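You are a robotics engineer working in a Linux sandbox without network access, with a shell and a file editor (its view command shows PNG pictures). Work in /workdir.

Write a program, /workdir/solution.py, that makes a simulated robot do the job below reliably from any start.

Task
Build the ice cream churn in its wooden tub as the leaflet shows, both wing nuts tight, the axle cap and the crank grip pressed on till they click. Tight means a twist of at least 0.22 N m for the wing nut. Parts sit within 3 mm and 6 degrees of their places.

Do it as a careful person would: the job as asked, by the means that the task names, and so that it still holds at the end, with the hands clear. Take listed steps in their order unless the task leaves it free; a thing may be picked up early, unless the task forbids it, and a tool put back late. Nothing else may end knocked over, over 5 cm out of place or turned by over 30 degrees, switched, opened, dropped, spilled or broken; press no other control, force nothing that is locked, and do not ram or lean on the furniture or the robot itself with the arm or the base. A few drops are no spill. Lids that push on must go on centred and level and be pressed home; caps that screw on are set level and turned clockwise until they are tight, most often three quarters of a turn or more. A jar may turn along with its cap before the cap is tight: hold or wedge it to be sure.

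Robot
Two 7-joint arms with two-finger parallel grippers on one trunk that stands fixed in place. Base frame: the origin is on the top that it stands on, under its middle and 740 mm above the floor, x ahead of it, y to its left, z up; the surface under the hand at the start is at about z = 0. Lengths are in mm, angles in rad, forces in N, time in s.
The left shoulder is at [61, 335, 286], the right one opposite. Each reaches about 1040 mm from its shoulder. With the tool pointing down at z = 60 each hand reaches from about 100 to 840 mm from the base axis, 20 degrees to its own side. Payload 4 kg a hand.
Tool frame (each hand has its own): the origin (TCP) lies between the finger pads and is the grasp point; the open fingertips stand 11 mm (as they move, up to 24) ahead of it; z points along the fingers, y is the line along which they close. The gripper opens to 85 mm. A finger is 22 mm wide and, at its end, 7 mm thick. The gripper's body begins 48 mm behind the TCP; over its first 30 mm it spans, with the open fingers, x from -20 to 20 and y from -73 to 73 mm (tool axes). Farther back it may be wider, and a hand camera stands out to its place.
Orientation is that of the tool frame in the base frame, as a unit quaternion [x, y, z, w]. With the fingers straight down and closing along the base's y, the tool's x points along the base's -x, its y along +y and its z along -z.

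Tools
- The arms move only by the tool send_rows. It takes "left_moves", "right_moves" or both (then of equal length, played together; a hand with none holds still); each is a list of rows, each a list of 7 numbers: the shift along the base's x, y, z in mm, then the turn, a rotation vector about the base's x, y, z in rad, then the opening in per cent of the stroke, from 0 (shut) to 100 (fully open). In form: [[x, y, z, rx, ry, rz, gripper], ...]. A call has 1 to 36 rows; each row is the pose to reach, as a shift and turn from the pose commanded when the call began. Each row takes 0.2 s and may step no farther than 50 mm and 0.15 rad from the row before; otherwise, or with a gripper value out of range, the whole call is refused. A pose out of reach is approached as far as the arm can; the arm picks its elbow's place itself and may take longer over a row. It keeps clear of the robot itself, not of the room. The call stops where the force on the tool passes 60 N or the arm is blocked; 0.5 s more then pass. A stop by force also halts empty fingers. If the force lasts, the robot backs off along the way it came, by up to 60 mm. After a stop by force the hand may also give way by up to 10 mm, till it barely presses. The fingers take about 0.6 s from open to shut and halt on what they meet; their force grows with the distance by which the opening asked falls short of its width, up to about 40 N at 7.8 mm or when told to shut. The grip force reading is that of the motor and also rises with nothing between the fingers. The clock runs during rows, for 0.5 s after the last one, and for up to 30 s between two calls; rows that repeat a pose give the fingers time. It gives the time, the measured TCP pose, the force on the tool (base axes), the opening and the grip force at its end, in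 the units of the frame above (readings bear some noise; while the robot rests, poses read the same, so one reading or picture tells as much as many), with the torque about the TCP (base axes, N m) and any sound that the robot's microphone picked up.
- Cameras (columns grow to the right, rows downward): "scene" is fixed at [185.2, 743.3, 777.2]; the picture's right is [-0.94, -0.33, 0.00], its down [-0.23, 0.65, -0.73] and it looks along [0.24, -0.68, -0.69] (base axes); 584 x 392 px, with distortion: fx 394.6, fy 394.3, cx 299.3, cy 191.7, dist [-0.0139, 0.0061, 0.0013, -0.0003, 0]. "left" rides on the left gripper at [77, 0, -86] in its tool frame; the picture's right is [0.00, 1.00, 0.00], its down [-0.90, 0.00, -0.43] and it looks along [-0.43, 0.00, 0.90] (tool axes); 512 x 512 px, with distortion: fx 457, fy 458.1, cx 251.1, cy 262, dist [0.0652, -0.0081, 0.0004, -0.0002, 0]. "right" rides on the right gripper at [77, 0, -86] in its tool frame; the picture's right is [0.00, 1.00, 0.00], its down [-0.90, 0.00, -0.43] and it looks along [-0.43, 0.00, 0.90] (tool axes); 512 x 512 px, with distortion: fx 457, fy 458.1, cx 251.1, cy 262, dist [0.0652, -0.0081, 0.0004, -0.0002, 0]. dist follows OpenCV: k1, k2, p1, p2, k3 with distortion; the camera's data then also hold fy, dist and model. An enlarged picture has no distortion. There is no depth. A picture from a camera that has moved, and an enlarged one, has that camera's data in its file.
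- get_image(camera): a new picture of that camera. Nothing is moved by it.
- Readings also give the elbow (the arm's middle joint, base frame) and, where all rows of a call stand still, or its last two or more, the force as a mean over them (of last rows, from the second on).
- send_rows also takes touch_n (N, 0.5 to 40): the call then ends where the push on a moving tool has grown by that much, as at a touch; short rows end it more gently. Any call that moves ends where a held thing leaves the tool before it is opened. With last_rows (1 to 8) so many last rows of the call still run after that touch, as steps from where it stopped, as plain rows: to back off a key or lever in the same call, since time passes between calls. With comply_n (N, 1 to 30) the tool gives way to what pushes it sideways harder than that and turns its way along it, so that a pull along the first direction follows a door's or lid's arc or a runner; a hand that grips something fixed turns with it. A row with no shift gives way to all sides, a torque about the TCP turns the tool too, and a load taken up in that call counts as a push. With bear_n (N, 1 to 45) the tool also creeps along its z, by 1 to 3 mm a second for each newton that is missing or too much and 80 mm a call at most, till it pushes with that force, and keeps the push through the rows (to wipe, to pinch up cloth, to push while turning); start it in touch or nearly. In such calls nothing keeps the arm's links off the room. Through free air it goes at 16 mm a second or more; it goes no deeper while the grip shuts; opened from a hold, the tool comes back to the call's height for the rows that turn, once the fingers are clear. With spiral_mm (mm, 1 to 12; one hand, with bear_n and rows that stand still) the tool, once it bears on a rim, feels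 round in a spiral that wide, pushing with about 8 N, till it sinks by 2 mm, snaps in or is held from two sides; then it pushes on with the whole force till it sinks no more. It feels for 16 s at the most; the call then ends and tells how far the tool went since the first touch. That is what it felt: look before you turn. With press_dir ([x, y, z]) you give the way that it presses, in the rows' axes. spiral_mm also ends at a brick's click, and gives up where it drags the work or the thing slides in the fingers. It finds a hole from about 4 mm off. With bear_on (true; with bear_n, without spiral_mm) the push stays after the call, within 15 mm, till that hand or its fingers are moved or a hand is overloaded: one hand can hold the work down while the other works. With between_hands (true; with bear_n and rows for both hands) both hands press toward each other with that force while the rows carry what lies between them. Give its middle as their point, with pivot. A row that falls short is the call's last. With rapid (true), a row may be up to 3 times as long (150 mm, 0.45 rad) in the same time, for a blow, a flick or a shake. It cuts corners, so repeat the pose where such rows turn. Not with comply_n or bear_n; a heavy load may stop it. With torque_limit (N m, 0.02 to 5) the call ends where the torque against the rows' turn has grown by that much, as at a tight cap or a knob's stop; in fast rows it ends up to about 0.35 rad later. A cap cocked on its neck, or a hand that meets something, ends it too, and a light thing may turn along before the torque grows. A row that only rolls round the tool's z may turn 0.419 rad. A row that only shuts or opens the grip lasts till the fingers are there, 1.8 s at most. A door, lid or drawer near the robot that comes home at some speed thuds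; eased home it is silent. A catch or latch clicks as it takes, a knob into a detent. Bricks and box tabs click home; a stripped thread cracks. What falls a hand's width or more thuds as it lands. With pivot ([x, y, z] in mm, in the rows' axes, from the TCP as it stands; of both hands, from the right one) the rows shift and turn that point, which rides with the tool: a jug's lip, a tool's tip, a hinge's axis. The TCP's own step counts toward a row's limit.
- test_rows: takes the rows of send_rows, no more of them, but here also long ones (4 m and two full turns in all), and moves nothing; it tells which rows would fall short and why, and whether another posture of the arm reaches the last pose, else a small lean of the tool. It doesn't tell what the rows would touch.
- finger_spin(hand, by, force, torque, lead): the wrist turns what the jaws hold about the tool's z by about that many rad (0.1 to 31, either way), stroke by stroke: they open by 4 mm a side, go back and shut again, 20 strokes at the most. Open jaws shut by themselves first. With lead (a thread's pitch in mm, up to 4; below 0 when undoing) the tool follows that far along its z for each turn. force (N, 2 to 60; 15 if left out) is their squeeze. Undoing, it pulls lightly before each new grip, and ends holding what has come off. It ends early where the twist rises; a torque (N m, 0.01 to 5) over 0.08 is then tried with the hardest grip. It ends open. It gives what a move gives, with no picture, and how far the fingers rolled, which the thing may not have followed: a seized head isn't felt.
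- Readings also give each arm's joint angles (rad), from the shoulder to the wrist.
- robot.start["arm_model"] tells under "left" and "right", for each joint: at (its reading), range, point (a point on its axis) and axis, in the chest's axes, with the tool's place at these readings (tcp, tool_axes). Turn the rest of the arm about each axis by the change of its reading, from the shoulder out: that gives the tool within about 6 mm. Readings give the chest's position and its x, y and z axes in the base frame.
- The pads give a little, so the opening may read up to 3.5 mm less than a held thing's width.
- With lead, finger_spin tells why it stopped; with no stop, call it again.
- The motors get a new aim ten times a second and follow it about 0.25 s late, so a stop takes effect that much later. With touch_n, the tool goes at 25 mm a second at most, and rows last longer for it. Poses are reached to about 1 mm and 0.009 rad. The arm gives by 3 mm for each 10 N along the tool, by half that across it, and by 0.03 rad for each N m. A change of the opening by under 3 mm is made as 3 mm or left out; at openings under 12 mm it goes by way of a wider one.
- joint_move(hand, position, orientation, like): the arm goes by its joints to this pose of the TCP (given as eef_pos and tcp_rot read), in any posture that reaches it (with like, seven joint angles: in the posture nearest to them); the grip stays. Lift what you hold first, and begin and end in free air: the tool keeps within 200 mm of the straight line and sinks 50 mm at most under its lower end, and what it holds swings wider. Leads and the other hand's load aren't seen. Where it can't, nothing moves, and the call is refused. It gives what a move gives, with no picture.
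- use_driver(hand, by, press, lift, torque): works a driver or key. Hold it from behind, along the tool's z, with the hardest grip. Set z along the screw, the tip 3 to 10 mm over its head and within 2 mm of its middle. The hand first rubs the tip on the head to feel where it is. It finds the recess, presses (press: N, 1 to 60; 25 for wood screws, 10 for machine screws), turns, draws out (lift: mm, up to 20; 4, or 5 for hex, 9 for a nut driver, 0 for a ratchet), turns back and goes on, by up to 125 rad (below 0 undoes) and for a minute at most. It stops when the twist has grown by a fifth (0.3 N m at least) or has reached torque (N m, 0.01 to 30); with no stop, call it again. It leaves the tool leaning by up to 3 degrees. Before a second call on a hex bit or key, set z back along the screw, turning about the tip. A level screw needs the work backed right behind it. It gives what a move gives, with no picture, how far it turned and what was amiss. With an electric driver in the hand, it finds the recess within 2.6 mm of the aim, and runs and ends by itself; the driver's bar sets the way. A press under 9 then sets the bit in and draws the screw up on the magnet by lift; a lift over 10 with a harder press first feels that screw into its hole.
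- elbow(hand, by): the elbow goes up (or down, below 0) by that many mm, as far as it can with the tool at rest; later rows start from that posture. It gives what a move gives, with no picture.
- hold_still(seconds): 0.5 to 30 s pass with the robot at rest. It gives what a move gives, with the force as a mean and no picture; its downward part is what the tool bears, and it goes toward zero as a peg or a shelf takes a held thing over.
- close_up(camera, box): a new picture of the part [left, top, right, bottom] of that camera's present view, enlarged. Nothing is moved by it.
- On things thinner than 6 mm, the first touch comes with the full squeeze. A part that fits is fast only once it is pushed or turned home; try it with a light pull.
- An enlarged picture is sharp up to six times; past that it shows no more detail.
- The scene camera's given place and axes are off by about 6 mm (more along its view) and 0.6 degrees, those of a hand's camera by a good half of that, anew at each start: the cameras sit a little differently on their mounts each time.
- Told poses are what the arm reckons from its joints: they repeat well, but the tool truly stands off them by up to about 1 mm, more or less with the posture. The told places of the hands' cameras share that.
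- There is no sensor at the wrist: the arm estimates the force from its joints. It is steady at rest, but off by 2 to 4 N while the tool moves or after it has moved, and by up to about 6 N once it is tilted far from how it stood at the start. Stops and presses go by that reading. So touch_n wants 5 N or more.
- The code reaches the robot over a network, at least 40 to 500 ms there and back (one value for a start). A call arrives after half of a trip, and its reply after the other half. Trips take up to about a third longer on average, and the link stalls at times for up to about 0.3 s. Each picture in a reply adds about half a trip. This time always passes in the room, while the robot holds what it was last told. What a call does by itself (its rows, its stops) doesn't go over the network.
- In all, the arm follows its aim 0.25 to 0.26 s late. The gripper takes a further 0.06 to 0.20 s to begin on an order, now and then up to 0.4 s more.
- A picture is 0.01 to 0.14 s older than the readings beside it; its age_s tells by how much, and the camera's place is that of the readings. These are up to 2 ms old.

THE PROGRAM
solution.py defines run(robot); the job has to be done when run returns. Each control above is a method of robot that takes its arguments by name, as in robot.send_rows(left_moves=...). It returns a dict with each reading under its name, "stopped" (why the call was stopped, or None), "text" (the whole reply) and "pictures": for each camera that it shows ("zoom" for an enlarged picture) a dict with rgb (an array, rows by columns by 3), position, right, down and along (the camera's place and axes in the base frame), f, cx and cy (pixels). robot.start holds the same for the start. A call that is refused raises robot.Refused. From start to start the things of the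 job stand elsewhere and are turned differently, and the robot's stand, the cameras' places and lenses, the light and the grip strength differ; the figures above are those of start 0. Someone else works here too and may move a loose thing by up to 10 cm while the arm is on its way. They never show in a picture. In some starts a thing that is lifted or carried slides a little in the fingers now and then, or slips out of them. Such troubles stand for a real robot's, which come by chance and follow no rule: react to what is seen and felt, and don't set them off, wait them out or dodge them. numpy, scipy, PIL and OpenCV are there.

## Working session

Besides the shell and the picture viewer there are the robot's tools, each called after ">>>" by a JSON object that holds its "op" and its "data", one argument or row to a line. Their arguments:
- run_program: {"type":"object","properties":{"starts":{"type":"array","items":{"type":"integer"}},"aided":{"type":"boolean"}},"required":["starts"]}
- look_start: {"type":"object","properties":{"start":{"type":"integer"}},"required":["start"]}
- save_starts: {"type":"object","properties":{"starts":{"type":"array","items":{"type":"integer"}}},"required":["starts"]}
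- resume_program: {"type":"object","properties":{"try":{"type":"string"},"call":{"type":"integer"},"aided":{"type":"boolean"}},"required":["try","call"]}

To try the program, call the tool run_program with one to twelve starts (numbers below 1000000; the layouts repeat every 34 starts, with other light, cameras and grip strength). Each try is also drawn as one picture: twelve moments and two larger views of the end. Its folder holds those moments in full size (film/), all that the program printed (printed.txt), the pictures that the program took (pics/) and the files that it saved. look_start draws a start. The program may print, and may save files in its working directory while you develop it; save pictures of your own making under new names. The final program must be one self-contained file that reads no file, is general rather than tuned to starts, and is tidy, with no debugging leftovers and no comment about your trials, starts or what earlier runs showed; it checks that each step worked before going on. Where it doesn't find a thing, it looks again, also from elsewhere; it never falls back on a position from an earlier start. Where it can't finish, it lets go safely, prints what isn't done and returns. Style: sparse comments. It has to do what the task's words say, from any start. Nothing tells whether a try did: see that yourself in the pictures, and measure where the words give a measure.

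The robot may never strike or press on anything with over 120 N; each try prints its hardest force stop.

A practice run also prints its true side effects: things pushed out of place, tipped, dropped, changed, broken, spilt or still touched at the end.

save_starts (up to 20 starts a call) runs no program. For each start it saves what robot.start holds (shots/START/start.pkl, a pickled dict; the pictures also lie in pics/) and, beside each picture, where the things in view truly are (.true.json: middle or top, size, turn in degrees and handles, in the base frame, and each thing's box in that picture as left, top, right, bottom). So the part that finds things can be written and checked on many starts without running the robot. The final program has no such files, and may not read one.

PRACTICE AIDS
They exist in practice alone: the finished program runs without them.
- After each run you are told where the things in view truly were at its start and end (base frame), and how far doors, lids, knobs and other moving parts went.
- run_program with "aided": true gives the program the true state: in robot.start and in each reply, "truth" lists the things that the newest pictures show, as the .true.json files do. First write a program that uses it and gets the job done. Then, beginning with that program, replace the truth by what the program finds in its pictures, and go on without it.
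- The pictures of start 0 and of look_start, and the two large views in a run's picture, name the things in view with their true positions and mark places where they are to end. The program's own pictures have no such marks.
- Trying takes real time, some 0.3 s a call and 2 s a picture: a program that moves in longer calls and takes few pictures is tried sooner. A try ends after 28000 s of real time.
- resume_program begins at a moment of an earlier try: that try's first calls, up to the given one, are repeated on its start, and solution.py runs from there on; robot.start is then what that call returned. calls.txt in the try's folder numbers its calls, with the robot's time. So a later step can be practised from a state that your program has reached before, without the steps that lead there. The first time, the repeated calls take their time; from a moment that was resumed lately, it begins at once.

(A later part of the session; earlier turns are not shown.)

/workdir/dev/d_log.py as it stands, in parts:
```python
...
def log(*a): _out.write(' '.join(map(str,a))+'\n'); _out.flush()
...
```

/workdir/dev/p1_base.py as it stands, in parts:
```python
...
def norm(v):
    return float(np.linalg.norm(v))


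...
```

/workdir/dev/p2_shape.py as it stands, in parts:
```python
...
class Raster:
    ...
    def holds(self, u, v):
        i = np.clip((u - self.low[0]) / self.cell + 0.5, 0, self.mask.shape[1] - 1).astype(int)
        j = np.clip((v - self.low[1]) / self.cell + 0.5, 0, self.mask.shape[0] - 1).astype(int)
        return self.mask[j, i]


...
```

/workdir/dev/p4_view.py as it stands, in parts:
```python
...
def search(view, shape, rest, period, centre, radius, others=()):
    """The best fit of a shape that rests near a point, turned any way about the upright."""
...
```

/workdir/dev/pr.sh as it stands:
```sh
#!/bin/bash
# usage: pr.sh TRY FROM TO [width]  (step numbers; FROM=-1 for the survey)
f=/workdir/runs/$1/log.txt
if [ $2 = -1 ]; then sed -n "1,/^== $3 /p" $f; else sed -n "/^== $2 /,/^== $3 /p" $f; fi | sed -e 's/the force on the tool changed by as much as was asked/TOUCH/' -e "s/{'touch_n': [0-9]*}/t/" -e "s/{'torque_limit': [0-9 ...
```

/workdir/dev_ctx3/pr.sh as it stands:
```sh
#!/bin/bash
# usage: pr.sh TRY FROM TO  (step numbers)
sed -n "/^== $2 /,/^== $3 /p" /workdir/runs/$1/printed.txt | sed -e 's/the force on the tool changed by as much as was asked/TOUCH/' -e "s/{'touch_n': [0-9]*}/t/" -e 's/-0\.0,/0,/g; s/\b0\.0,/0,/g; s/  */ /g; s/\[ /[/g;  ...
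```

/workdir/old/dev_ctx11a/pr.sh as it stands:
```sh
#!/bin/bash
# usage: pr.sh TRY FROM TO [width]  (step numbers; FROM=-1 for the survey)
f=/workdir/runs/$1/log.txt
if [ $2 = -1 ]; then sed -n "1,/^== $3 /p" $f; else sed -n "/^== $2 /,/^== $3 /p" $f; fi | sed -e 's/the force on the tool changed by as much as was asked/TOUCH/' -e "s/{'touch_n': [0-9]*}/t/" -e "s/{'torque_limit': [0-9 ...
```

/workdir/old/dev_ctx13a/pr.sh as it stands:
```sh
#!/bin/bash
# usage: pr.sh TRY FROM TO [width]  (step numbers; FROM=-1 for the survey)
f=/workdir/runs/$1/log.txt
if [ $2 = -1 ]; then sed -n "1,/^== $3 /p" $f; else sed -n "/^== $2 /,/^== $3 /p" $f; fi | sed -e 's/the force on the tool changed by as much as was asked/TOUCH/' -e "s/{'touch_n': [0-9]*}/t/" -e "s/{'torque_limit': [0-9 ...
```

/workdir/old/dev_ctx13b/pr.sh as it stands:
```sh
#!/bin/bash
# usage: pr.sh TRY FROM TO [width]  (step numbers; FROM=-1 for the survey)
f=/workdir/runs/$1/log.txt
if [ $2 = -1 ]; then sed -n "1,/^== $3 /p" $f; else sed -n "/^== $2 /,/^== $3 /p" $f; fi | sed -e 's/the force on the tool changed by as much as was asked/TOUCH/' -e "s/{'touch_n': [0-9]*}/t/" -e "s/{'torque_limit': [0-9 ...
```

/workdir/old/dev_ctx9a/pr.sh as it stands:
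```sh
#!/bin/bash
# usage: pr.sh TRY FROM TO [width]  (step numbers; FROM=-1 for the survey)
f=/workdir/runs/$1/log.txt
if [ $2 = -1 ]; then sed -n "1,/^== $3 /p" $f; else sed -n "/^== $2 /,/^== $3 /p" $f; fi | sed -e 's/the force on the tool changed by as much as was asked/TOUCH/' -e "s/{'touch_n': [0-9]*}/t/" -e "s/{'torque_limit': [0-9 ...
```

```bash
cd /workdir; bash dev/pr.sh 046_start49 12 13 170 | grep -v "swing\|rel=" | head -40; echo ......; bash dev/pr.sh 046_start37 11 12 170 | grep -v "swing\|rel=" | head -110
```

```text
== 12 crank grip
 plan crank grip right cost=9.2 w=27 tilt=39/46 from [189 -299 10 -43 87 -92.] to [357 -99 0 0 0 60.] cpu=109
1176 #677 approach r [0,0,0,0.0] tcp=[302.9 -328.4 1048.4] F=[1.1,-0.7,0.4] w=43.2 
 [172] locate_approach crankgrip d=[-3.7 -5.5 0 0 0 -3.1] sc=-0.00>0.81/127 at [185.3 -304.2 10.4 -41.2 89 -93.8] true-est=[1.4 -0.5 -0.5] yaw=-133.0 tilt=85
1189 #683 approach r [-7.4,1.8,-80.9,-0.0] tcp=[233.2 -342.7 62.6] F=[-0.1,-0.8,1.3] w=43.2 
 [173] approach crankgrip d=[0.2 -0.1 0.1 0 0 0.1] sc=0.69>0.71/84 at [185.5 -304.3 10.5 -41 89 -93.5] true-est=[1.2 -0.4 -0.6] yaw=-133.0 tilt=85
1192 #685 approach r [-19.4,17.1,-32.8,0.0] t tcp=[213.4 -325.7 30.3] F=[-0.2,-1.8,1.7] w=43.2 
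1194 #686 pick r [0,0,0,0.0] tcp=[213.3 -325.7 30.2] F=[0,-2.0,2.3] w=26.7 
1196 #687 lift_clear r [-0.3,0.2,30.1,-0.0] t part=[185.3 -304.7 40.2] F=[0,-0.8,0.3] w=26.7 
 [174] measure_hold crankgrip d=[-0.7 0 0.4 0 0.1 -0.1] sc=0.46>0.79/67 at [184.6 -304.2 40.3 -41 88.8 -93.4] true-est=[1 -0.5 -0.4] yaw=-133.0 tilt=85
 [175] measure_hold crankgrip d=[0 0 0.1 0 0 0] sc=0.79>0.80/67 at [356.9 -98.6 29.3 0.1 -0.1 60] true-est=[0.1 0.6 0.7] yaw=-2.0 tilt=1
1211 #693 put_down r [0,-0.3,-23.6,-0.0] t part=[356.8 -98.5 6] F=[0,-0.5,3.3] w=26.7 
1213 #694 put_down r [0,-0.1,-8.2,-0.0] t part=[357.3 -99.8 -1] F=[-0.5,-1.3,3.7] w=26.7 
1214 #695 back_off r [0,0,0,0.0] tcp=[371.1 -107.2 35.8] F=[-0.1,-1.3,1.1] w=34.3 
1215 #696 back_off r [15.0,-8.3,16.7,-0.0] tcp=[386.2 -115.9 52.6] F=[-0.5,-0.4,0.9] w=34.3 
1217 #697 lift_clear r [0.1,0,29.9,0.0] t tcp=[386.3 -116.1 82.6] F=[-0.8,0.3,0.4] w=34.3 
 plan crank grip right cost=1.2 w=27 tilt=0/5 from [357 -99 0 0 0 -75.] to [195 65 196 -5 0 -0.] cpu=110
 [176] locate_approach crankgrip d=[0.7 -1.1 0 0 0 0] sc=0.16>0.83/68 at [357.6 -100.3 0 0 0 -75] true-est=[0.4 0.3 0] yaw=-2.0 tilt=0
1229 #700 approach r [44.4,10.6,-68.1,-0.0] tcp=[357.9 -99.9 85.5] F=[-0.3,-0.7,0.3] w=43.2 
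 [177] approach crankgrip d=[0 -0.1 -0.5 0 0 0.3] sc=0.64>0.72/116 at [357.6 -100.4 -0.5 0 0 -74.7] true-est=[0.4 0.4 0.5] yaw=-2.0 tilt=0
1232 #702 approach r [-0.3,-0.3,-41.6,0.0] t tcp=[356.9 -100.5 43.2] F=[0,-1.3,1.3] w=43.2 
1233 #703 pick r [0,0,0,0.0] tcp=[357.1 -100.5 44.9] F=[0.3,-0.3,0.8] w=26.4 
1235 #704 lift_clear r [-0.2,0,30.3,-0.0] t part=[357.9 -100.4 31.6] F=[-0.9,1.0,-1.4] w=26.4 
 [178] measure_hold crankgrip d=[0.1 0.2 1.4 -0.1 -1.1 -0.1] sc=0.29>0.69/124 at [357.6 -100.8 30.2 -0.9 0.6 -74.6] true-est=[0.1 0.7 -0.2] yaw=-2.0 tilt=0
 [179] measure_hold crankgrip d=[-3.5 -0.3 9.5 2.6 41.7 -4] sc=-0.05>0.27/81 at [192.2 26.8 239.6 36.9 2.4 3.4] true-est=[0.6 -4.9 61.5] yaw=177.0 tilt=90
 [180] track bridge d=[0.1 -0.8 0 0 0 0] sc=0.83>0.88/59 at [194.8 50.1 160 0 0 -90] true-est=[0.2 0.9 -0.5] yaw=-90.0 tilt=0
 [181] pinpoint crank d=[-0.3 -2.5 0 0 0 0] sc=0.00>0.70/16 at [194.7 -0.5 193.3 -3.8 3.8 90.1] true-est=[0.3 2.3 1.1] yaw=90.0 tilt=1
1245 #711 aim r [0.7,73.8,-5.6,-0.1] part=[194 58.7 237.3] F=[0.4,-0.5,-0.1] w=20.5 
 [182] measure_hold crankgrip d=[5.4 -0.7 25.5 1.6 28.4 -4.5] sc=-0.03>0.25/72 at [192.4 61.9 214.3 30.9 3 4.6] true-est=[-0.8 36.4 79.6] yaw=-104.0 tilt=124
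1247 #713 enter r [1.5,37.2,-23.1,-0.1] t part=[192.6 61.7 214.5] F=[0.5,-0.5,-0.2] w=20.5 
1249 #714 settle r [-1.1,-2.8,-18.8,-0.0] t part=[192 59 195.3] F=[0.6,-1.0,0.8] w=20.5 
1250 #715 back_off r [0,0,0,0.0] tcp=[193.8 75.6 263.8] F=[0.8,-1.0,1.4] w=28.1 
1251 #716 back_off r [-1.1,13.9,19.9,-0.0] tcp=[192.9 85.7 278.5] F=[1.3,-0.9,-0.8] w=28.1 
 [183] measure crankgrip d=[0 1.4 -0.7 -0.2 0.2 3.2] sc=0.07>0.22/103 at [192.1 60.5 194.6 30.6 3.9 7.7] true-est=[10.9 78.6 -29.7] yaw=149.0 tilt=85
!! TROUBLE Lost the crank grip is not in its seat ['build','advance','inspect']
1253 #718 back_off r [0,0,0,0.0] tcp=[192.8 85.6 278.8] F=[1.6,-0.6,-1.1] w=36.0 
1254 #719 back_off r [-1.2,13.6,20.1,-0.0] tcp=[192.4 86.4 280.8] F=[2.8,-1.0,-1.0] w=36.0 
1254 #720 lift_clear r [-0.3,-1.2,0.1,-0.0] t tcp=[192 85.4 281.5] F=[3.0,-0.8,-0.6] w=36.0 
 [184] marked [[201.0,127.0,180.0]]
 plan crank grip left cost=7.5 w=27 tilt=39/46 from [206 149 180 84 0 -8.] to [357 -99 0 0 0 -30.] cpu=115
......
== 11 crank
 plan crank left cost=3.1 w=36 tilt=0/0 from [364 -282 0 0 0 -68.] to [343 -48 192 0 0 90.] cpu=62
1046 #587 approach l [0,0,0,0.0] tcp=[391.1 38.8 397.3] F=[0.6,0.1,1.8] w=52.6 
 [147] locate_approach crank d=[1.2 -0.1 0 0 0 0] sc=0.29>0.94/177 at [365.2 -281.6 0 0 0 -68.1] true-est=[0.8 -0.3 0] yaw=-68.0 tilt=0
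1051 #590 approach l [18.0,-41.9,-67.6,0.0] tcp=[365.4 -281.8 67.7] F=[-0.3,0.2,0.9] w=52.6 
 [148] approach crank d=[0 0.1 -0.6 0 0 0] sc=0.03>0.03/250 at [365.1 -281.6 -0.6 0 0 -68.1] true-est=[-20.2 -53.4 0.6] yaw=-73.0 tilt=0
!! TROUBLE Missed the crank is not where it was ['advance','pick','pick','approach']
1053 #592 back_off l [0,0,0,0.0] tcp=[365.3 -281.4 67.3] F=[-0.3,0,0.8] w=60.5 
1054 #593 back_off l [0,0.1,24.1,-0.0] tcp=[365.2 -282 91.2] F=[0.5,0.2,0.1] w=60.5 
1056 #594 lift_clear l [0,-0.2,30.0,-0.0] t tcp=[365 -281.7 121.7] F=[0.9,1.1,0.6] w=60.5 
1062 #598 stand_at l [0,0,0,0.0] tcp=[361.3 -281.9 269] F=[0.2,0.9,1.8] w=85.3 
 scan left [361 -282 269.] 1
 [149] confirm crank d=[-0.4 -0.1 0 0 0 0] sc=0.80>0.87/320 at [335.9 -362.8 0 0 0 -77.2] true-est=[2.2 0.1 0] yaw=-77.0 tilt=0
 scanned 28.0 s; missing []
 plan crank left cost=5.0 w=36 tilt=3/3 from [336 -363 0 0 0 -77.] to [343 -48 192 0 0 90.] cpu=90
1102 #607 approach l [0,0,0,0.0] tcp=[373.8 -364.1 185.7] F=[-0.2,1.1,0.3] w=52.6 
 [151] locate_approach crank d=[0 -0.1 0 0 0 -0.2] sc=0.96>0.96/191 at [336.4 -363 0 0 0 -77.2] true-est=[1.6 0.3 0] yaw=-77.0 tilt=0
1106 #610 approach l [11.0,-47.7,-65.0,-0.0] tcp=[335.2 -359.3 68.4] F=[1.1,0.5,1.3] w=52.6 
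 [152] approach crank d=[0.1 -0.1 0.2 0 0 0.1] sc=0.90>0.92/240 at [336.5 -363 0.2 0 0 -77.1] true-est=[1.4 0.4 -0.2] yaw=-77.0 tilt=0
1108 #612 approach l [0.9,-2.6,-42.5,0.0] t tcp=[336.1 -362.2 24.7] F=[0.8,0.6,1.0] w=52.6 
1110 #613 pick l [0,0,0,0.0] tcp=[336.6 -362 25.1] F=[0.7,0.7,0.7] w=36.0 
1112 #614 lift_clear l [0.1,-0.1,30.2,0.0] t part=[336.8 -362.2 30.4] F=[0.6,1.1,-1.1] w=36.0 
 [153] measure_hold crank d=[0.2 0 0.9 0 -0.3 -0.2] sc=0.64>0.88/239 at [336.7 -362.5 29.5 0.2 0.5 -76.9] true-est=[1.1 -0.1 0.7] yaw=-77.0 tilt=0
 [154] measure_hold crank d=[0.1 0 0 -0.1 -0.2 0] sc=0.88>0.89/239 at [387.4 -102.9 228.6 -0.3 0.2 89.7] true-est=[0.5 -0.2 0.6] yaw=90.0 tilt=0
 [155] track bridge d=[0.1 0.1 0 0 0 0] sc=0.76>0.77/113 at [343.4 0.3 160 0 0 -90.2] true-est=[0.6 0.7 -0.5] yaw=-90.0 tilt=0
 [156] pinpoint largegear d=[1.5 0.5 0 0 0 0.4] sc=0.27>0.52/64 at [344.7 -47.2 178 0 0 -89.7] true-est=[-0.7 0.2 0] yaw=-90.0 tilt=0
1130 #626 aim l [-44.2,55.2,4.3,0.0] part=[343.4 -47.2 232.6] F=[-0.2,1.7,-1.7] w=36.0 
 [157] measure_hold crank d=[-0.1 0 0.1 -0.1 -0.1 0] sc=0.76>0.76/239 at [343.4 -47.3 232.5 -0.1 -0.1 90.6] true-est=[1 0.3 0.5] yaw=91.0 tilt=0
1132 #628 enter l [-0.1,-0.2,-17.8,-0.0] t part=[343.7 -47.6 215.1] F=[1.2,1.0,0.5] w=36.0 
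1134 #629 enter l [-0.1,0.1,-8.7,0.0] t part=[342.8 -47.6 206.2] F=[1.0,1.2,0.4] w=36.0 
1137 #630 enter l [1.7,0.5,-10.9,0.0] t part=[344.2 -47.8 199.7] F=[2.2,1.6,1.5] w=36.0 TOUCH 
1138 #631 enter l [0.5,0.5,3.3,0.0] part=[344.4 -46.4 202.7] F=[1.3,1.4,0.3] w=36.0 
1140 #632 enter l [0.2,-0.5,-7.4,-0.0] t part=[344.3 -47.3 199.8] F=[0.6,1.2,0.9] w=36.0 TOUCH 
1141 #633 enter l [0.2,0.8,3.2,0.0] part=[344.8 -45.8 202.8] F=[0.3,0.7,-0.9] w=36.0 
1143 #634 enter l [-0.2,-0.4,-7.4,-0.0] t part=[344.9 -46 199.8] F=[0.5,1.5,1.8] w=36.0 TOUCH 
1144 #635 enter l [-0.1,-1.5,3.2,0.0] part=[345.1 -48.4 203] F=[-0.4,2.1,0.5] w=36.0 
1146 #636 enter l [-0.2,0.4,-7.5,0.0] t part=[344.5 -47.6 199.4] F=[0.1,1.3,1.5] w=36.0 TOUCH 
1147 #637 enter l [-0.7,0.7,3.6,-0.0] part=[344.6 -46.8 202.9] F=[0.3,1.7,0.0] w=36.0 
1149 #638 enter l [-0.2,-0.1,-7.5,-0.0] t part=[344.3 -47 199.6] F=[0.5,0.6,1.4] w=36.0 TOUCH 
1150 #639 enter l [1.4,-0.1,3.4,-0.0] part=[345.8 -47 203] F=[0.7,-0.5,-0.1] w=36.0 
1152 #640 enter l [-0.1,0,-7.5,-0.0] t part=[345.3 -46.9 199.6] F=[1.4,0.8,1.7] w=36.0 TOUCH 
1153 #641 enter l [-1.3,0.9,3.4,0.0] part=[344.2 -46.4 203.2] F=[1.5,1.5,0.9] w=36.0 
1156 #642 enter l [-0.1,0.2,-7.6,0.0] t part=[343.9 -46.4 199.5] F=[0.3,1.3,2.1] w=36.0 TOUCH 
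1157 #643 enter l [1.7,-1.6,3.5,0.0] part=[345.2 -47.1 202.6] F=[0.9,1.0,1.0] w=36.0 
1159 #644 enter l [0.1,-0.4,-7.3,-0.0] t part=[345.7 -47.6 199.7] F=[0,1.3,2.3] w=36.0 TOUCH 
1160 #645 enter l [-1.7,-0.1,3.3,0.0] part=[344.4 -47.6 202.9] F=[0.5,1.1,1.4] w=36.0 
1162 #646 enter l [-0.2,-0.1,-7.5,-0.0] t part=[344.2 -47.8 199.5] F=[-0.3,1.0,1.4] w=36.0 TOUCH 
1163 #647 enter l [1.6,1.7,3.5,0.0] part=[345.6 -46.4 202.6] F=[0.1,0.6,-1.3] w=36.0 
1165 #648 enter l [0.1,0.2,-7.3,0.0] t part=[345.5 -46.3 199.7] F=[-0.6,1.8,1.1] w=36.0 TOUCH 
1166 #649 enter l [-0.8,0.5,3.3,-0.0] part=[344.3 -46.6 202.7] F=[0,1.8,-0.2] w=36.0 
1168 #650 enter l [0.2,0.3,-7.4,-0.0] t part=[344.6 -45.4 199.7] F=[0.9,0.6,0.9] w=36.0 TOUCH 
1170 #651 enter l [0.1,-2.7,3.3,0.0] part=[344.9 -48.1 202.6] F=[0,0.2,-0.8] w=36.0 
1172 #652 enter l [-0.2,0,-7.3,-0.0] t part=[344.8 -48.1 199.4] F=[-0.4,0.1,1.6] w=36.0 TOUCH 
1173 #653 enter l [-1.2,1.2,3.6,-0.0] part=[343.9 -47.2 202.9] F=[-0.2,1.0,0.9] w=36.0 
1174 #654 enter l [-0.2,0.2,-7.5,-0.0] t part=[343.9 -47.2 198.1] F=[1.0,0.7,5.6] w=36.0 
1176 #655 enter l [2.3,0,6.1,0.0] part=[346.3 -46.6 202.2] F=[0.8,1.0,-0.3] w=36.0 
1178 #656 enter l [-0.1,-0.3,-6.4,0.0] t part=[345.9 -46.5 200.5] F=[0.2,0.8,1.1] w=36.0 TOUCH 
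!! TROUBLE Trouble the crank does not go in ['insert','enter']
1180 #657 lift_clear l [0.1,0.4,30.0,0.0] t part=[345.6 -46.2 231.2] F=[0.6,-0.2,-0.3] w=36.0 
 [158] track bridge d=[-0.3 0.9 0 0 0 -0.1] sc=0.77>0.76/74 at [343.1 1.2 160 0 0 -90.3] true-est=[0.9 -0.2 -0.5] yaw=-90.0 tilt=0
 [159] measure_hold crank d=[0.4 0 -0.3 0.1 -9 0] sc=0.46>0.87/238 at [387.6 -102.6 229.3 -7 7.2 90.1] true-est=[0.5 0.6 0.2] yaw=90.0 tilt=8
 [160] track bridge d=[0.4 -1.3 0 0 0 0.1] sc=0.60>0.76/116 at [343.6 0 160 0 0 -90.2] true-est=[0.4 1 -0.5] yaw=-90.0 tilt=0
 [161] pinpoint largegear d=[0.8 -0.7 0 0 0 -1.7] sc=0.26>0.50/65 at [345.6 -48.2 178 0 0 -91.5] true-est=[-1.6 0.2 0] yaw=-92.0 tilt=0
1199 #664 aim l [-44.4,50.5,3.6,-0.0] part=[343.2 -47.2 233.2] F=[-0.8,1.5,0.2] w=36.0 
 [162] measure_hold crank d=[0 0 0.1 0 0 0] sc=0.76>0.76/238 at [343.1 -47.2 233.1 0.1 0.2 88.6] true-est=[0.2 0.3 0.9] yaw=89.0 tilt=1
1202 #666 enter l [0.1,-0.4,-17.9,-0.0] t part=[343.3 -48.3 214.4] F=[0.3,1.0,-0.8] w=36.0 
1203 #667 enter l [0,0.3,-8.1,-0.0] t part=[343.5 -47.5 206.5] F=[0.6,0.8,-0.1] w=36.0 
1206 #668 enter l [2.3,-0.4,-11.1,0.0] t part=[345.3 -48.3 199.8] F=[0,1.0,1.6] w=36.0 TOUCH 
1207 #669 enter l [0.6,0.1,3.2,-0.0] part=[345.3 -48.4 202.7] F=[0.2,1.0,0.4] w=36.0 
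1209 #670 enter l [0.3,0.1,-7.3,-0.0] t part=[345.2 -48.3 199.6] F=[-0.2,1.4,-0.1] w=36.0 TOUCH 
1210 #671 enter l [0.3,0.7,3.4,-0.0] part=[346.2 -47.2 202.7] F=[-0.6,1.1,-1.4] w=36.0 
1212 #672 enter l [-0.3,-0.2,-7.4,-0.0] t part=[345.7 -47.3 199.7] F=[-0.6,1.7,0.3] w=36.0 TOUCH 
1213 #673 enter l [-0.1,-1.5,3.3,0.0] part=[345 -48.9 202.8] F=[-0.5,2.3,-0.4] w=36.0 
1215 #674 enter l [0.4,0,-7.4,0.0] t part=[345.5 -48.8 199.8] F=[0.4,0.9,1.3] w=36.0 TOUCH 
1216 #675 enter l [-0.7,0.8,3.2,-0.0] part=[344.5 -47.8 203] F=[1.0,1.1,-0.3] w=36.0 
1219 #676 enter l [0.2,-0.2,-7.5,0.0] t part=[344.5 -47.9 199.5] F=[1.2,0.2,-0.2] w=36.0 TOUCH 
1220 #677 enter l [1.5,-0.1,3.5,0.0] part=[345.8 -48.3 203.1] F=[0.6,0.4,-0.8] w=36.0 
1222 #678 enter l [0.1,0.2,-7.5,-0.0] t part=[345.9 -47.9 199.5] F=[0.7,0.5,1.3] w=36.0 TOUCH 
1223 #679 enter l [-1.5,0.8,3.5,0.0] part=[344.7 -46.9 203.1] F=[1.0,1.1,0.7] w=36.0 
1225 #680 enter l [-0.1,-0.1,-7.6,-0.0] t part=[344.6 -47.1 199.7] F=[1.9,1.3,0.9] w=36.0 TOUCH 
1226 #681 enter l [1.6,-1.6,3.4,0.0] part=[346.3 -48.6 202.8] F=[0.9,1.7,-1.0] w=36.0 
1228 #682 enter l [0,-0.2,-7.4,-0.0] t part=[346.3 -48.7 199.4] F=[0.7,1.9,0.8] w=36.0 TOUCH 
1230 #683 enter l [-1.8,0,3.6,0.0] part=[344.3 -48.6 202.7] F=[0.9,1.7,-0.1] w=36.0 
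1231 #684 enter l [0.1,-0.1,-7.4,-0.0] t part=[344.3 -48.5 195.7] F=[0.5,1.7,-0.1] w=36.0 
1232 #685 settle l [-0.4,0.4,-5.2,-0.0] t part=[344.4 -47.8 191.6] F=[0.3,1.0,1.5] w=36.0 
1233 #686 line_up l [-1.1,0.3,1.4,0.0] part=[343.5 -47.6 191.6] F=[0.8,1.9,0.4] w=36.0 
1234 #687 back_off l [0,0,0,0.0] tcp=[343.4 -52.4 216.7] F=[0.9,1.6,0.0] w=44.3 
1236 #688 back_off l [0,-5.1,23.3,0.0] tcp=[342.6 -57.7 240.8] F=[0.8,2.2,-0.3] w=44.3 
 [163] measure crank d=[-0.5 -0.7 -0.1 -0.1 0 -0.1] sc=0.54>0.81/219 at [343 -48.3 192.8 -3.7 3.6 89.7] true-est=[0.9 0.2 0.4] yaw=90.0 tilt=4
1238 #690 lift_clear l [-0.5,0.4,30.4,0.0] t tcp=[342.8 -57.6 271.1] F=[1.4,0.7,-2.1] w=44.3 
1248 #692 stand_at l [0,0,0,0.0] tcp=[266 86.2 379.8] F=[0.9,0.5,1.4] w=85.3 
== 12 crank grip
```

```bash
cd /workdir; cat dev/p3_parts.py
```

```text
def cogs(teeth, root, tip, phase=0.0):
    tooth = np.array([(root, -2.0), (tip - 2.7, -2.0), (tip, -0.8), (tip, 0.8), (tip - 2.7, 2.0), (root, 2.0)])
    return np.concatenate([tooth @ turn(Z * 2 * PI * (k + phase) / teeth)[:2, :2].T for k in range(teeth)])


def rounded(width, depth, r):
    middles = rectangle(width - 2 * r, depth - 2 * r)
    return np.concatenate([circle(r, m, (k - 1) * PI / 2, k * PI / 2)[::12] for k, m in enumerate(middles)])


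def make_block():
    s = Shape(2.5).prism(rounded(48, 22, 2.5), 0, 124, faces="b")
    s.outline(rounded(47.4, 21.4, 2.5), 123.3, between=[(0, 1), (-1, 0)])
    for p in rectangle(46.8, 20.8):
        s.line((*p, 3), (*p, 122))
    return s.lathe([(0, 125), (7, 125), (7, 130.3), (6.3, 131), (0, 131)], rings=(2,))


def make_can():
    return Shape(3.0).lathe([(0, 0), (46, 0), (46, 128), (44.6, 128), (44.6, 4), (0, 4)], rings=(1, 2, 3, 4))


def make_paddle():
    s = Shape(2.0).prism(rectangle(7, 7), 161, 171, faces="tv")
    s.lathe([(0, 10), (5, 10), (5, 161), (0, 161)], rings=(2,))
    s.prism(rectangle(80, 6), 0, 7).prism(rectangle(5, 80), 0, 6)
    for side in (turn(Z * 0), turn(Z * PI)):
        s.prism(rectangle(5, 5, (37.5, 0)), 7, 104, faces="tv", frame=side)
        for z in (30, 62, 94):
            s.prism(rectangle(14.5, 2.2), 5, 35, faces="v", frame=side @ shift(z=z) @ turn(X * 0.62) @ turn(Y * PI / 2))
    return s


def make_cover():
    profile = [(41, 0), (44, 0), (44, 6), (49, 6), (49, 9), (14, 9), (14, 21), (6.1, 21), (6.1, 6), (41, 6)]
    return Shape(2.0).lathe(profile, rings=(3, 4, 5, 6, 7), walls=(5,))


def make_bridge():
    half = np.r_[circle(20, (48, 0), 0.927, PI - 0.927)[::8], circle(22, (0, 0), 0.814, PI - 0.814)[::6]]
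    back = (half * (1, -1))[::-1]
    ring = np.r_[circle(16, (112, 0), -PI / 2, PI / 2)[::2], half, circle(16, (-112, 0), PI / 2, 1.5 * PI)[::2], back]
    s = Shape(2.5).prism(ring, 0, 10, [circle(4.6, (112, 0)), circle(4.6, (-112, 0)), circle(8.3)])
    s.lathe([(0, 10), (11, 10), (11, 18), (0, 18)], rings=(2,), at=(48, 0))
    return s.lathe([(0, 18), (5, 18), (5, 50), (4, 51), (0, 51)], rings=(2, 3), at=(48, 0))


def make_nut():
    s = Shape(1.0).lathe([(4.2, 0), (8, 0), (8, 10.8), (4.2, 10.8)], rings=(0, 1, 2, 3))
    wing = np.array([(7, 2), (17, 8), (19, 18), (13, 18), (7, 10)], float)
    for side in (0, PI):
        s.prism(wing, -2, 2, faces="tbv", frame=turn(Z * side) @ turn(X * PI / 2))
    return s


def make_bush():
    return Shape(1.0).lathe([(5.4, 0), (7.8, 0), (7.8, 10), (12.5, 10), (12.5, 18), (5.4, 18)], rings=(0, 1, 3, 4, 5))


def make_small_gear():
    return Shape(1.2).prism(cogs(12, 14.2, 20.5), 0, 10, [rectangle(7.8, 7.8)])


def make_large_gear():
    s = Shape(1.5).prism(cogs(20, 26.2, 32.5, 0.5), 0, 10, [circle(5.6)])
    s.lathe([(5.6, 10), (15, 10), (15, 14), (5.6, 14)], rings=(2,))
    return s.prism(rectangle(18, 18), 14, 22, [circle(5.6)], "tv")


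def make_crank():
    ring = np.r_[circle(10, (62, 0), -1.44, 1.44)[::2], circle(18, (0, 0), 1.44, 2 * PI - 1.44)[::2]]
    s = Shape(1.5).prism(ring, 0, 8, [rectangle(19.1, 19.1)])
    return s.lathe([(0, 8), (4, 8), (4, 29), (3, 30), (0, 30)], rings=(3,), at=(62, 0))


def make_cap():
    profile = [(5, 0), (11, 0), (11, 12.5), (9, 15), (3, 16), (0, 16), (0, 12), (5, 12)]
    return Shape(1.0).lathe(profile, rings=(1,), soft=(2, 3))


def make_grip():
    profile = [(4.3, 0), (10.5, 0), (9.5, 10), (13.5, 29), (13.2, 32), (9, 39), (0, 40), (0, 22), (4.3, 22)]
    return Shape(1.2).lathe(profile, rings=(0, 1), soft=(3, 4, 5))


def make_tub():
    s = Shape(2.5)
    s.lathe([(0, 0), (90, 0), (94, 114), (84.2, 114), (82, 12), (0, 12)], rings=(2, 3), walls=())
    s.lathe([(51.3, 12), (51.3, 22.9), (48, 22.9), (47, 20.7), (47, 12)], rings=(1, 3), walls=())
    for side in (1, -1):
        at = (0, 65.8 * side)
        s.prism(rectangle(56.7, 29.3, at), 12, 75.2, [rectangle(50.2, 23.9, at)], "t")
        at = (112 * side, 0)
        s.prism(rectangle(32, 26, (108 * side, 0)), 108, 120, faces="")
        s.lathe([(0, 120), (9, 120), (9, 159.2), (8, 160), (0, 160)], rings=(2,), at=at)
        s.lathe([(0, 160), (4, 160), (4, 178.5), (3, 180.2), (0, 180.2)], rings=(3,), at=at, walls=(1,))
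    return s


def make_leaflet():
    board = shift(0, -97, 11) @ turn(X * PI / 3)
    s = Shape(8.0).prism(rectangle(420, 297, (0, 148.5)), -6, 0, faces="t", frame=board)
    return s.prism(rectangle(420, 193), 0, 4, faces="")


def make_finger():
    profile = np.array([(0, 0), (0, -70), (28, -70), (26, -45), (12, -20), (8, 0)], float)
    return Shape(4.0).prism(profile, -12, 12, faces="", frame=pose(rot=np.c_[Y, Z, X]))


def make_pads():
    """The edges of the wide open finger pads, in the tool's frame."""
    s = Shape(1.5)
    for side in (1, -1):
        s.line((-11.5, 43.15 * side, -25.5), (-11.5, 43.15 * side, 6.5)).line((-8, 42.35 * side, 9.85), (8, 42.35 * side, 9.85))
        s.line((11, 44.35 * side, -25.5), (11, 44.35 * side, 6.5)).line((11.6, 44.6 * side, -26.95), (11.6, 49.6 * side, -26.95))
    return s


class Kind:
    """A sort of part.

    period: the turn that maps it onto itself, 0 if it is round; guise: a turn that nearly does.
    clarity: how well its edges show in a close picture.
    blob: the width and the height of its patch in a picture from above.
    tones: its colour against the table, each with how far it may stray; fallen: the same on its side, if that differs.
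    holds: pinches that can build it in; spare: pinches that can only move it about.
    """

    def __init__(self, name, shape, period, clarity, blob, tones, holds=(), spare=(), guise=None, fallen=None):
        self.name, self.shape, self.period, self.clarity, self.blob = name, shape, period, clarity, blob
        self.tones, self.fallen, self.holds, self.spare = tones, fallen, list(holds), list(spare)
        self.turns = [turn(Z * a) for a in np.arange(0, 6.28, period or PI / 12)]
        self.guises = [turn(Z * a) for a in np.arange(guise, period - 0.01, guise)] if guise else []

    def rests(self):
        """The ways in which the part can lie on the table, upright first."""
        rests = [np.eye(4)]
        for down in [Z, *directions(200)]:
            T = self.shape.settled(turn(swing(down + 1e-6 * X, -Z)))
            if all(angle_between(T[2, :3], (known @ S)[2, :3]) > 0.2 for known in rests for S in self.turns):
                rests.append(T)
        return rests


# The middle of a pinch, the heading of its closing line, the width there, how far the fingertips go past it,
# the slope of the closing line, and how far the tool may tilt about it.
Pinch = collections.namedtuple("Pinch", "middle heading width depth slope steepest", defaults=[0.0, PI])


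def all_round(middle, width, depth, count=8):
    return [Pinch(middle, k * PI / count, width, depth) for k in range(count)]


def across_block(z):
    return [Pinch((0, 0, z), PI / 2, 22, 9), Pinch((0, 0, z), 0, 48, 9)]


GREY = dict(red=(0.01, 0.06), blue=(-0.02, 0.07))
RED = dict(red=(0.85, 0.25), blue=(-0.05, 0.15))
STEEL = dict(busy=(1, 0.4))
TUB = Kind("tub", make_tub(), PI, 0.75, (170, 70), dict(bright=(-0.6, 0.5), red=(0.19, 0.08), blue=(-0.23, 0.1)))
LEAFLET = Kind("leaflet", make_leaflet(), 2 * PI, 0.85, (300, 130), {})
BLOCK = Kind("freezer block", make_block(), PI, 0.75, (45, 85), dict(red=(-0.5, 0.2), blue=(0.3, 0.13)),
             holds=across_block(116), spare=[pinch for z in (85, 25, 100, 70, 55, 40) for pinch in across_block(z)])
CAN = Kind("cream can", make_can(), 0, 0.58, (90, 110), dict(bright=(-0.8, 0.45)), fallen=dict(shiny=(0.8, 0.45)),
           holds=[Pinch((44.6, 0, 116), 0, 4, 12, steepest=0.6)])
PADDLE = Kind("paddle", make_paddle(), PI, 0.55, (70, 60), STEEL, holds=all_round((0, 0, 148), 10, 13, 4),
              spare=all_round((0, 0, 125), 10, 9), guise=PI / 2)
COVER = Kind("cover", make_cover(), 0, 0.52, (95, 9), dict(bright=(0.03, 0.25), red=(-0.1, 0.04), blue=(0.03, 0.04)),
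             holds=[Pinch((0, 0, 16), 0, 28, 5.2)], spare=[Pinch((0, 0, 24), 0, 28, 8.5), Pinch((42.5, 0, -4), 0, 3, 5)])
BRIDGE = Kind("bridge", make_bridge(), 2 * PI, 0.82, (130, 10), RED, holds=[Pinch((0, 0, 5), PI / 2, 34, 3.0)],
              spare=all_round((48, 0, 38), 10, 12) + [Pinch((x, 0, 5), PI / 2, 34, 6) for x in (-85, 85)]
              + [Pinch((-24, 0, 5), PI / 2, 10, 6, PI / 2)], guise=PI)
NUT = Kind("wing nut", make_nut(), PI, 0.5, (22, 9), STEEL, holds=[Pinch((0, 0, 6), PI / 2 - 0.3, 16, 3.5)],
           spare=[Pinch((0, 0, 6), PI / 2 + k * 0.3, 16, 3.5) for k in (1, 0)]
           + [Pinch((0, 0, 15), k * 0.3, 38 - abs(k), 9) for k in (0, 1, -1)])
BUSH = Kind("bush", make_bush(), 0, 0.75, (25, 15), dict(red=(0.22, 0.12), blue=(-0.7, 0.3)),
            holds=[Pinch((0, 0, 14), 0, 25, 2.5)])
SMALL_GEAR = Kind("small gear", make_small_gear(), PI / 2, 0.55, (38, 9), dict(red=(0.21, 0.1), blue=(-0.9, 0.3)),
                  holds=[Pinch((0, 0, 5), k * PI / 12, 40, 3.3) for k in (1, 3, 5)], guise=PI / 6)
LARGE_GEAR = Kind("large gear", make_large_gear(), PI / 2, 0.55, (60, 11),
                  dict(bright=(0.35, 0.4), blue=(-0.08, 0.12), busy=(1, 0.5)), holds=[Pinch((0, 0, 18), 0, 18, 2.8)],
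                  spare=all_round((0, 0, 5), 64, 3.3, 10)[:5], guise=PI / 10)
CRANK = Kind("crank", make_crank(), 2 * PI, 0.82, (55, 8), RED, holds=[Pinch((0, 0, 4), PI / 2, 36, 2.4)],
             spare=all_round((62, 0, 21), 8, 9) + [Pinch((28, 0, 4), PI / 2, 8, 5, PI / 2)])
CAP = Kind("axle cap", make_cap(), 0, 0.7, (22, 12), dict(bright=(-0.95, 0.3)), holds=[Pinch((0, 0, 9), 0, 22, 5)])
GRIP = Kind("crank grip", make_grip(), 0, 0.78, (30, 14), dict(red=(0.19, 0.07), blue=(-0.33, 0.09)),
            holds=[Pinch((0, 0, 29), 0, 27, 9)])
FINGER, PADS = make_finger(), make_pads()


class Thing:
    """One part: its pose where that is known, its seat in the tub once it is built in, and where it was seen in error."""

    def __init__(self, kind):
        self.kind, self.shape, self.name = kind, kind.shape, kind.name
        self.T = self.seat = self.last_seen = None
        self.fast, self.mirages = False, []

    @property
    def middle(self):
        return apply(self.T, self.shape.middle)

    def place(self, T):
        """Notes where the part was seen; the small gear is the same either way up."""
        self.T = T @ about((0, 0, 5), X * PI) if self.kind is SMALL_GEAR and T[2, 2] < 0 else T

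    def forget(self):
        self.last_seen, self.T = self.T, None

    def credit(self, T):
        """A little for a pose that rests as the part last did, and a debit where it was seen so in error."""
        def rests_like(known):
            return known is not None and any(angle_between(T[2, :3], (known @ S)[2, :3]) < 0.3 for S in self.kind.turns)

        errors = sum(rests_like(M) and norm(apply(T - M, self.shape.middle)) < 15 for M in self.mirages)
        return 0.04 * rests_like(self.last_seen) - 0.1 * min(errors, 2)

    def surroundings(self, margin):
        points = apply(self.T, self.shape.sparse)
        return np.concatenate([points + margin * way(a) for a in np.arange(4) * PI / 2])
```

```bash
cd /workdir; cat > /tmp/st.py <<'E'
import re,glob,numpy as np,collections
pat=re.compile(r'\[(\d+)\] (\w+) (\w+) d=\[([^\]]*)\] sc=([-\d.]+)>([-\d.]+)/(\d+) at \[([^\]]*)\] true-est=\[([^\]]*)\]')
rows=collections.defaultdict(list); holds=[]
for f in sorted(glob.glob('runs/0[34]*/log.txt')):
    if int(f[5:8])<30: continue
    L=open(f).read().split('\n'); last={}; step=None
    for l in L:
        if l.startswith('== '): step=l[3:]; last={}
        m=pat.search(l)
        if not m: continue
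        n,fn,kind=m.group(1,2,3); d=np.array(m.group(4).split(),float); sc=float(m.group(6)); e=np.array(m.group(9).split(),float)
        if fn=='measure_hold':
            holds.append((f[5:-8],n,kind,d,sc,e,int(m.group(7))))
            if 'track' in last and last.get('pin'):
                for k,(pe,ps) in last['pin'].items():
                    rows[(kind,k)].append((f[5:-8],*(last['track']-e)[:2],*(pe-e)[:2],ps))
                last={}
        elif fn=='track': last={'track':e,'pin':{}}
        elif fn=='pinpoint' and 'pin' in last: last['pin'][kind]=(e,sc)
for k,v in rows.items():
    a=np.array([r[1:] for r in v]); t=np.linalg.norm(a[:,:2],axis=1); p=np.linalg.norm(a[:,2:4],axis=1); mid=np.linalg.norm(a[:,:2]+a[:,2:4],axis=1)/2
    print(k,len(v),'track',np.percentile(t,[50,90,100]).round(1),'pin',np.percentile(p,[50,90,100]).round(1),'mid',np.percentile(mid,[50,90,100]).round(1))
for r in rows[('crank','largegear')]: print(r[0],np.round(r[1:],1))
cl=dict(freezerblock=.75,creamcan=.58,paddle=.55,cover=.52,bridge=.82,wingnut=.5,bush=.75,smallgear=.55,largegear=.55,crank=.82,axlecap=.7,crankgrip=.78)
print(len(holds))
for f,n,k,d,sc,e,c in holds:
    r=sc/cl[k]
    if r<0.6 or np.linalg.norm(e)>6: print(f,n,k,'r=%.2f'%r,c,'d=%.0f/%.0f'%(np.linalg.norm(d[:3]),np.linalg.norm(d[3:])),'err=%.0f'%np.linalg.norm(e))
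E
python3 /tmp/st.py | cut -c1-150 | head -150
```

```text
('paddle', 'creamcan') 33 track [0.6 1.1 1.6] pin [0.5 1.2 1.6] mid [0.5 1.  1.4]
('wingnut', 'tub') 60 track [0.8 1.5 1.9] pin [0.7 1.3 1.9] mid [0.7 1.4 1.8]
('bush', 'paddle') 30 track [0.8 1.3 2. ] pin [0.7 1.2 1.6] mid [0.7 1.2 1.8]
('bush', 'bridge') 30 track [0.8 1.3 2. ] pin [0.8 1.4 1.6] mid [0.8 1.2 1.7]
('smallgear', 'paddle') 30 track [0.7 1.3 1.6] pin [0.7 1.2 1.5] mid [0.6 1.2 1.5]
('largegear', 'bridge') 32 track [0.7 1.6 2.5] pin [0.8 1.6 4.3] mid [0.8 1.6 2.4]
('cover', 'paddle') 34 track [0.7 1.2 1.7] pin [0.6 1.1 1.4] mid [0.6 1.1 1.3]
('cover', 'creamcan') 34 track [0.7 1.2 1.7] pin [0.7 1.4 1.6] mid [0.7 1.1 1.5]
('crank', 'largegear') 28 track [0.8 1.3 1.7] pin [0.8 1.7 3.4] mid [0.7 1.3 2. ]
('crankgrip', 'crank') 28 track [ 0.6  1.7 35.5] pin [ 0.7  1.5 34.1] mid [ 0.7  1.6 34.8]
('axlecap', 'bridge') 27 track [0.6 1.2 1.6] pin [0.7 1.4 4.8] mid [0.7 1.3 2.6]
035_start31 [ 0.3 -0.9  3.2 -1.   0.4]
035_start32 [-0.6  1.1 -0.3  1.5  0.7]
036_start0 [0.6 0.9 0.  0.3 0.5]
036_start1 [-0.2  0.1 -0.5 -0.2  0.7]
036_start27 [0.8 0.7 0.8 0.7 0.7]
036_start28 [0.7 0.8 0.5 0.8 0.6]
036_start29 [-0.3  0.6  0.   0.7  0.6]
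036_start30 [ 0.1  0.2 -0.7 -0.4  0.6]
036_start31 [ 0.4  1.7 -0.5  0.8  0.5]
036_start33 [0.9 0.5 0.7 0.3 0.8]
036_start5 [ 0.7 -1.1 -1.  -0.8  0.5]
036_start6 [-0.6  0.7 -0.1  0.5  0.7]
039_start12 [-0.2  0.5  0.1  0.   0.7]
039_start17 [-1.3  0.7 -0.2  1.   0.5]
039_start18 [ 0.1  0.2  0.6 -0.2  0.6]
039_start24 [-0.7 -0.2 -0.7 -0.5  0.7]
039_start32 [0.3 0.1 0.2 1.  0.6]
039_start5 [ 0.7  0.4 -0.3 -0.6  0.5]
039_start9 [-0.6  0.5 -0.6  0.1  0.6]
046_start35 [0.1 0.8 0.5 0.  0.7]
046_start37 [-0.4  0.4 -1.7 -0.1  0.5]
046_start37 [ 0.2  0.7 -1.8 -0.1  0.5]
046_start38 [-0.6 -0.1 -1.7 -1.5  0.5]
046_start41 [-0.5  0.7  0.1  1.1  0.6]
046_start44 [ 0.3  0.2 -0.6 -0.2  0.6]
046_start48 [ 0.2  0.4 -0.2 -0.1  0.6]
046_start49 [0.3 0.3 0.1 0.3 0.7]
046_start54 [ 0.5 -0.6  0.1 -0.1  0.5]
3234
030_start10 86 wingnut r=0.60 191 d=1/6 err=8
030_start10 87 wingnut r=0.68 193 d=2/7 err=7
030_start10 88 wingnut r=0.72 183 d=1/6 err=9
030_start10 112 wingnut r=0.52 223 d=0/2 err=5
030_start10 113 wingnut r=0.60 224 d=2/1 err=6
030_start10 114 wingnut r=0.58 223 d=1/5 err=1
030_start10 191 crankgrip r=0.24 72 d=1/1 err=4
030_start10 194 crankgrip r=0.62 82 d=3/2 err=9
030_start11 64 paddle r=0.87 481 d=0/1 err=17
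030_start11 65 paddle r=0.84 480 d=0/1 err=20
030_start11 68 paddle r=0.80 482 d=0/0 err=20
030_start11 70 paddle r=0.65 479 d=0/1 err=20
030_start11 73 paddle r=0.64 479 d=0/1 err=19
030_start11 75 paddle r=0.75 480 d=0/1 err=19
030_start11 78 paddle r=0.76 470 d=0/1 err=19
030_start11 79 paddle r=0.58 437 d=0/2 err=25
030_start11 80 paddle r=0.82 448 d=0/5 err=12
030_start11 81 paddle r=0.82 444 d=1/5 err=15
030_start11 82 paddle r=0.73 479 d=2/5 err=14
030_start11 83 paddle r=0.76 475 d=1/5 err=18
030_start11 84 paddle r=0.80 443 d=1/5 err=20
030_start2 63 cover r=0.44 223 d=1/0 err=3
030_start2 64 cover r=0.54 194 d=1/3 err=2
030_start2 68 cover r=0.48 140 d=1/1 err=6
030_start2 84 wingnut r=0.56 187 d=0/2 err=1
030_start2 86 wingnut r=0.58 188 d=0/5 err=5
030_start2 87 wingnut r=0.46 195 d=1/4 err=6
030_start2 88 wingnut r=0.54 195 d=1/4 err=8
030_start2 92 wingnut r=0.50 194 d=1/2 err=6
030_start2 94 wingnut r=0.58 194 d=1/4 err=8
030_start2 119 wingnut r=0.50 191 d=0/2 err=1
030_start2 122 wingnut r=0.48 182 d=1/5 err=7
030_start2 123 wingnut r=0.56 187 d=2/4 err=8
030_start2 124 wingnut r=0.42 209 d=1/5 err=1
030_start2 125 wingnut r=0.54 187 d=0/0 err=1
030_start2 126 wingnut r=0.52 177 d=1/2 err=7
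030_start2 127 wingnut r=0.50 179 d=3/2 err=8
030_start2 128 wingnut r=0.46 182 d=1/2 err=7
030_start2 129 wingnut r=0.50 189 d=0/2 err=1
030_start2 130 wingnut r=0.44 185 d=2/2 err=8
030_start2 136 wingnut r=0.50 195 d=1/3 err=5
030_start2 137 wingnut r=0.66 200 d=1/5 err=7
030_start2 138 wingnut r=0.56 182 d=0/5 err=1
030_start3 170 crankgrip r=0.24 74 d=1/2 err=3
030_start3 176 crankgrip r=0.82 70 d=1/1 err=7
031_start2 59 paddle r=0.93 418 d=7/1 err=6
032_start15 59 freezerblock r=1.25 83 d=1/0 err=7
032_start15 60 freezerblock r=1.19 83 d=0/1 err=6
032_start15 70 freezerblock r=1.04 162 d=4/0 err=6
032_start15 84 freezerblock r=1.01 161 d=0/0 err=6
032_start15 98 freezerblock r=0.96 162 d=1/1 err=6
032_start15 147 freezerblock r=1.03 162 d=1/0 err=6
034_start27 93 bridge r=1.09 139 d=0/1 err=40
034_start27 94 bridge r=1.10 138 d=0/0 err=39
034_start27 131 wingnut r=0.54 199 d=0/4 err=1
034_start27 132 wingnut r=0.52 201 d=0/0 err=1
034_start29 77 creamcan r=1.38 75 d=5/11 err=13
034_start29 78 creamcan r=1.16 76 d=0/1 err=14
035_start31 98 freezerblock r=0.85 92 d=1/1 err=38
035_start31 99 freezerblock r=1.07 98 d=3/34 err=31
035_start31 134 freezerblock r=1.16 136 d=2/1 err=9
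035_start31 135 freezerblock r=1.15 134 d=3/1 err=6
035_start31 145 freezerblock r=1.08 89 d=0/3 err=12
035_start31 146 freezerblock r=1.16 90 d=1/1 err=12
035_start31 336 bridge r=0.46 171 d=0/13 err=1
035_start31 711 axlecap r=0.47 124 d=2/6 err=2
035_start31 712 axlecap r=0.59 124 d=1/0 err=2
036_start1 177 axlecap r=0.67 72 d=7/10 err=10
036_start1 178 axlecap r=0.66 68 d=0/1 err=10
036_start5 56 creamcan r=1.17 69 d=5/12 err=13
036_start5 57 creamcan r=1.19 69 d=0/0 err=12
036_start5 58 creamcan r=0.95 68 d=0/0 err=12
036_start5 59 creamcan r=0.98 68 d=0/0 err=13
036_start5 60 creamcan r=1.00 67 d=0/0 err=12
036_start5 61 creamcan r=1.24 67 d=0/0 err=12
040_start26 61 freezerblock r=1.20 94 d=20/7 err=12
040_start26 62 freezerblock r=1.08 98 d=6/3 err=8
044_start0 62 freezerblock r=1.08 138 d=0/1 err=8
044_start0 63 freezerblock r=1.16 138 d=1/1 err=7
044_start5 55 freezerblock r=0.72 55 d=8/38 err=26
044_start5 56 freezerblock r=0.64 52 d=1/1 err=16
044_start6 67 freezerblock r=1.21 102 d=3/3 err=6
044_start6 68 freezerblock r=1.24 104 d=0/7 err=7
044_start6 74 freezerblock r=1.13 104 d=1/0 err=7
044_start6 75 freezerblock r=1.09 104 d=0/0 err=7
044_start6 76 freezerblock r=1.09 106 d=0/0 err=7
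044_start6 77 freezerblock r=1.08 106 d=0/0 err=6
044_start6 78 freezerblock r=1.09 106 d=0/0 err=7
044_start6 79 freezerblock r=1.05 106 d=0/0 err=7
045_start11 90 freezerblock r=0.49 91 d=20/8 err=18
045_start11 91 freezerblock r=0.51 91 d=1/1 err=18
045_start6 56 freezerblock r=0.92 94 d=12/15 err=11
046_start48 79 bridge r=0.24 145 d=8/41 err=109
046_start49 179 crankgrip r=0.35 81 d=10/42 err=62
046_start49 182 crankgrip r=0.32 72 d=26/29 err=88
```

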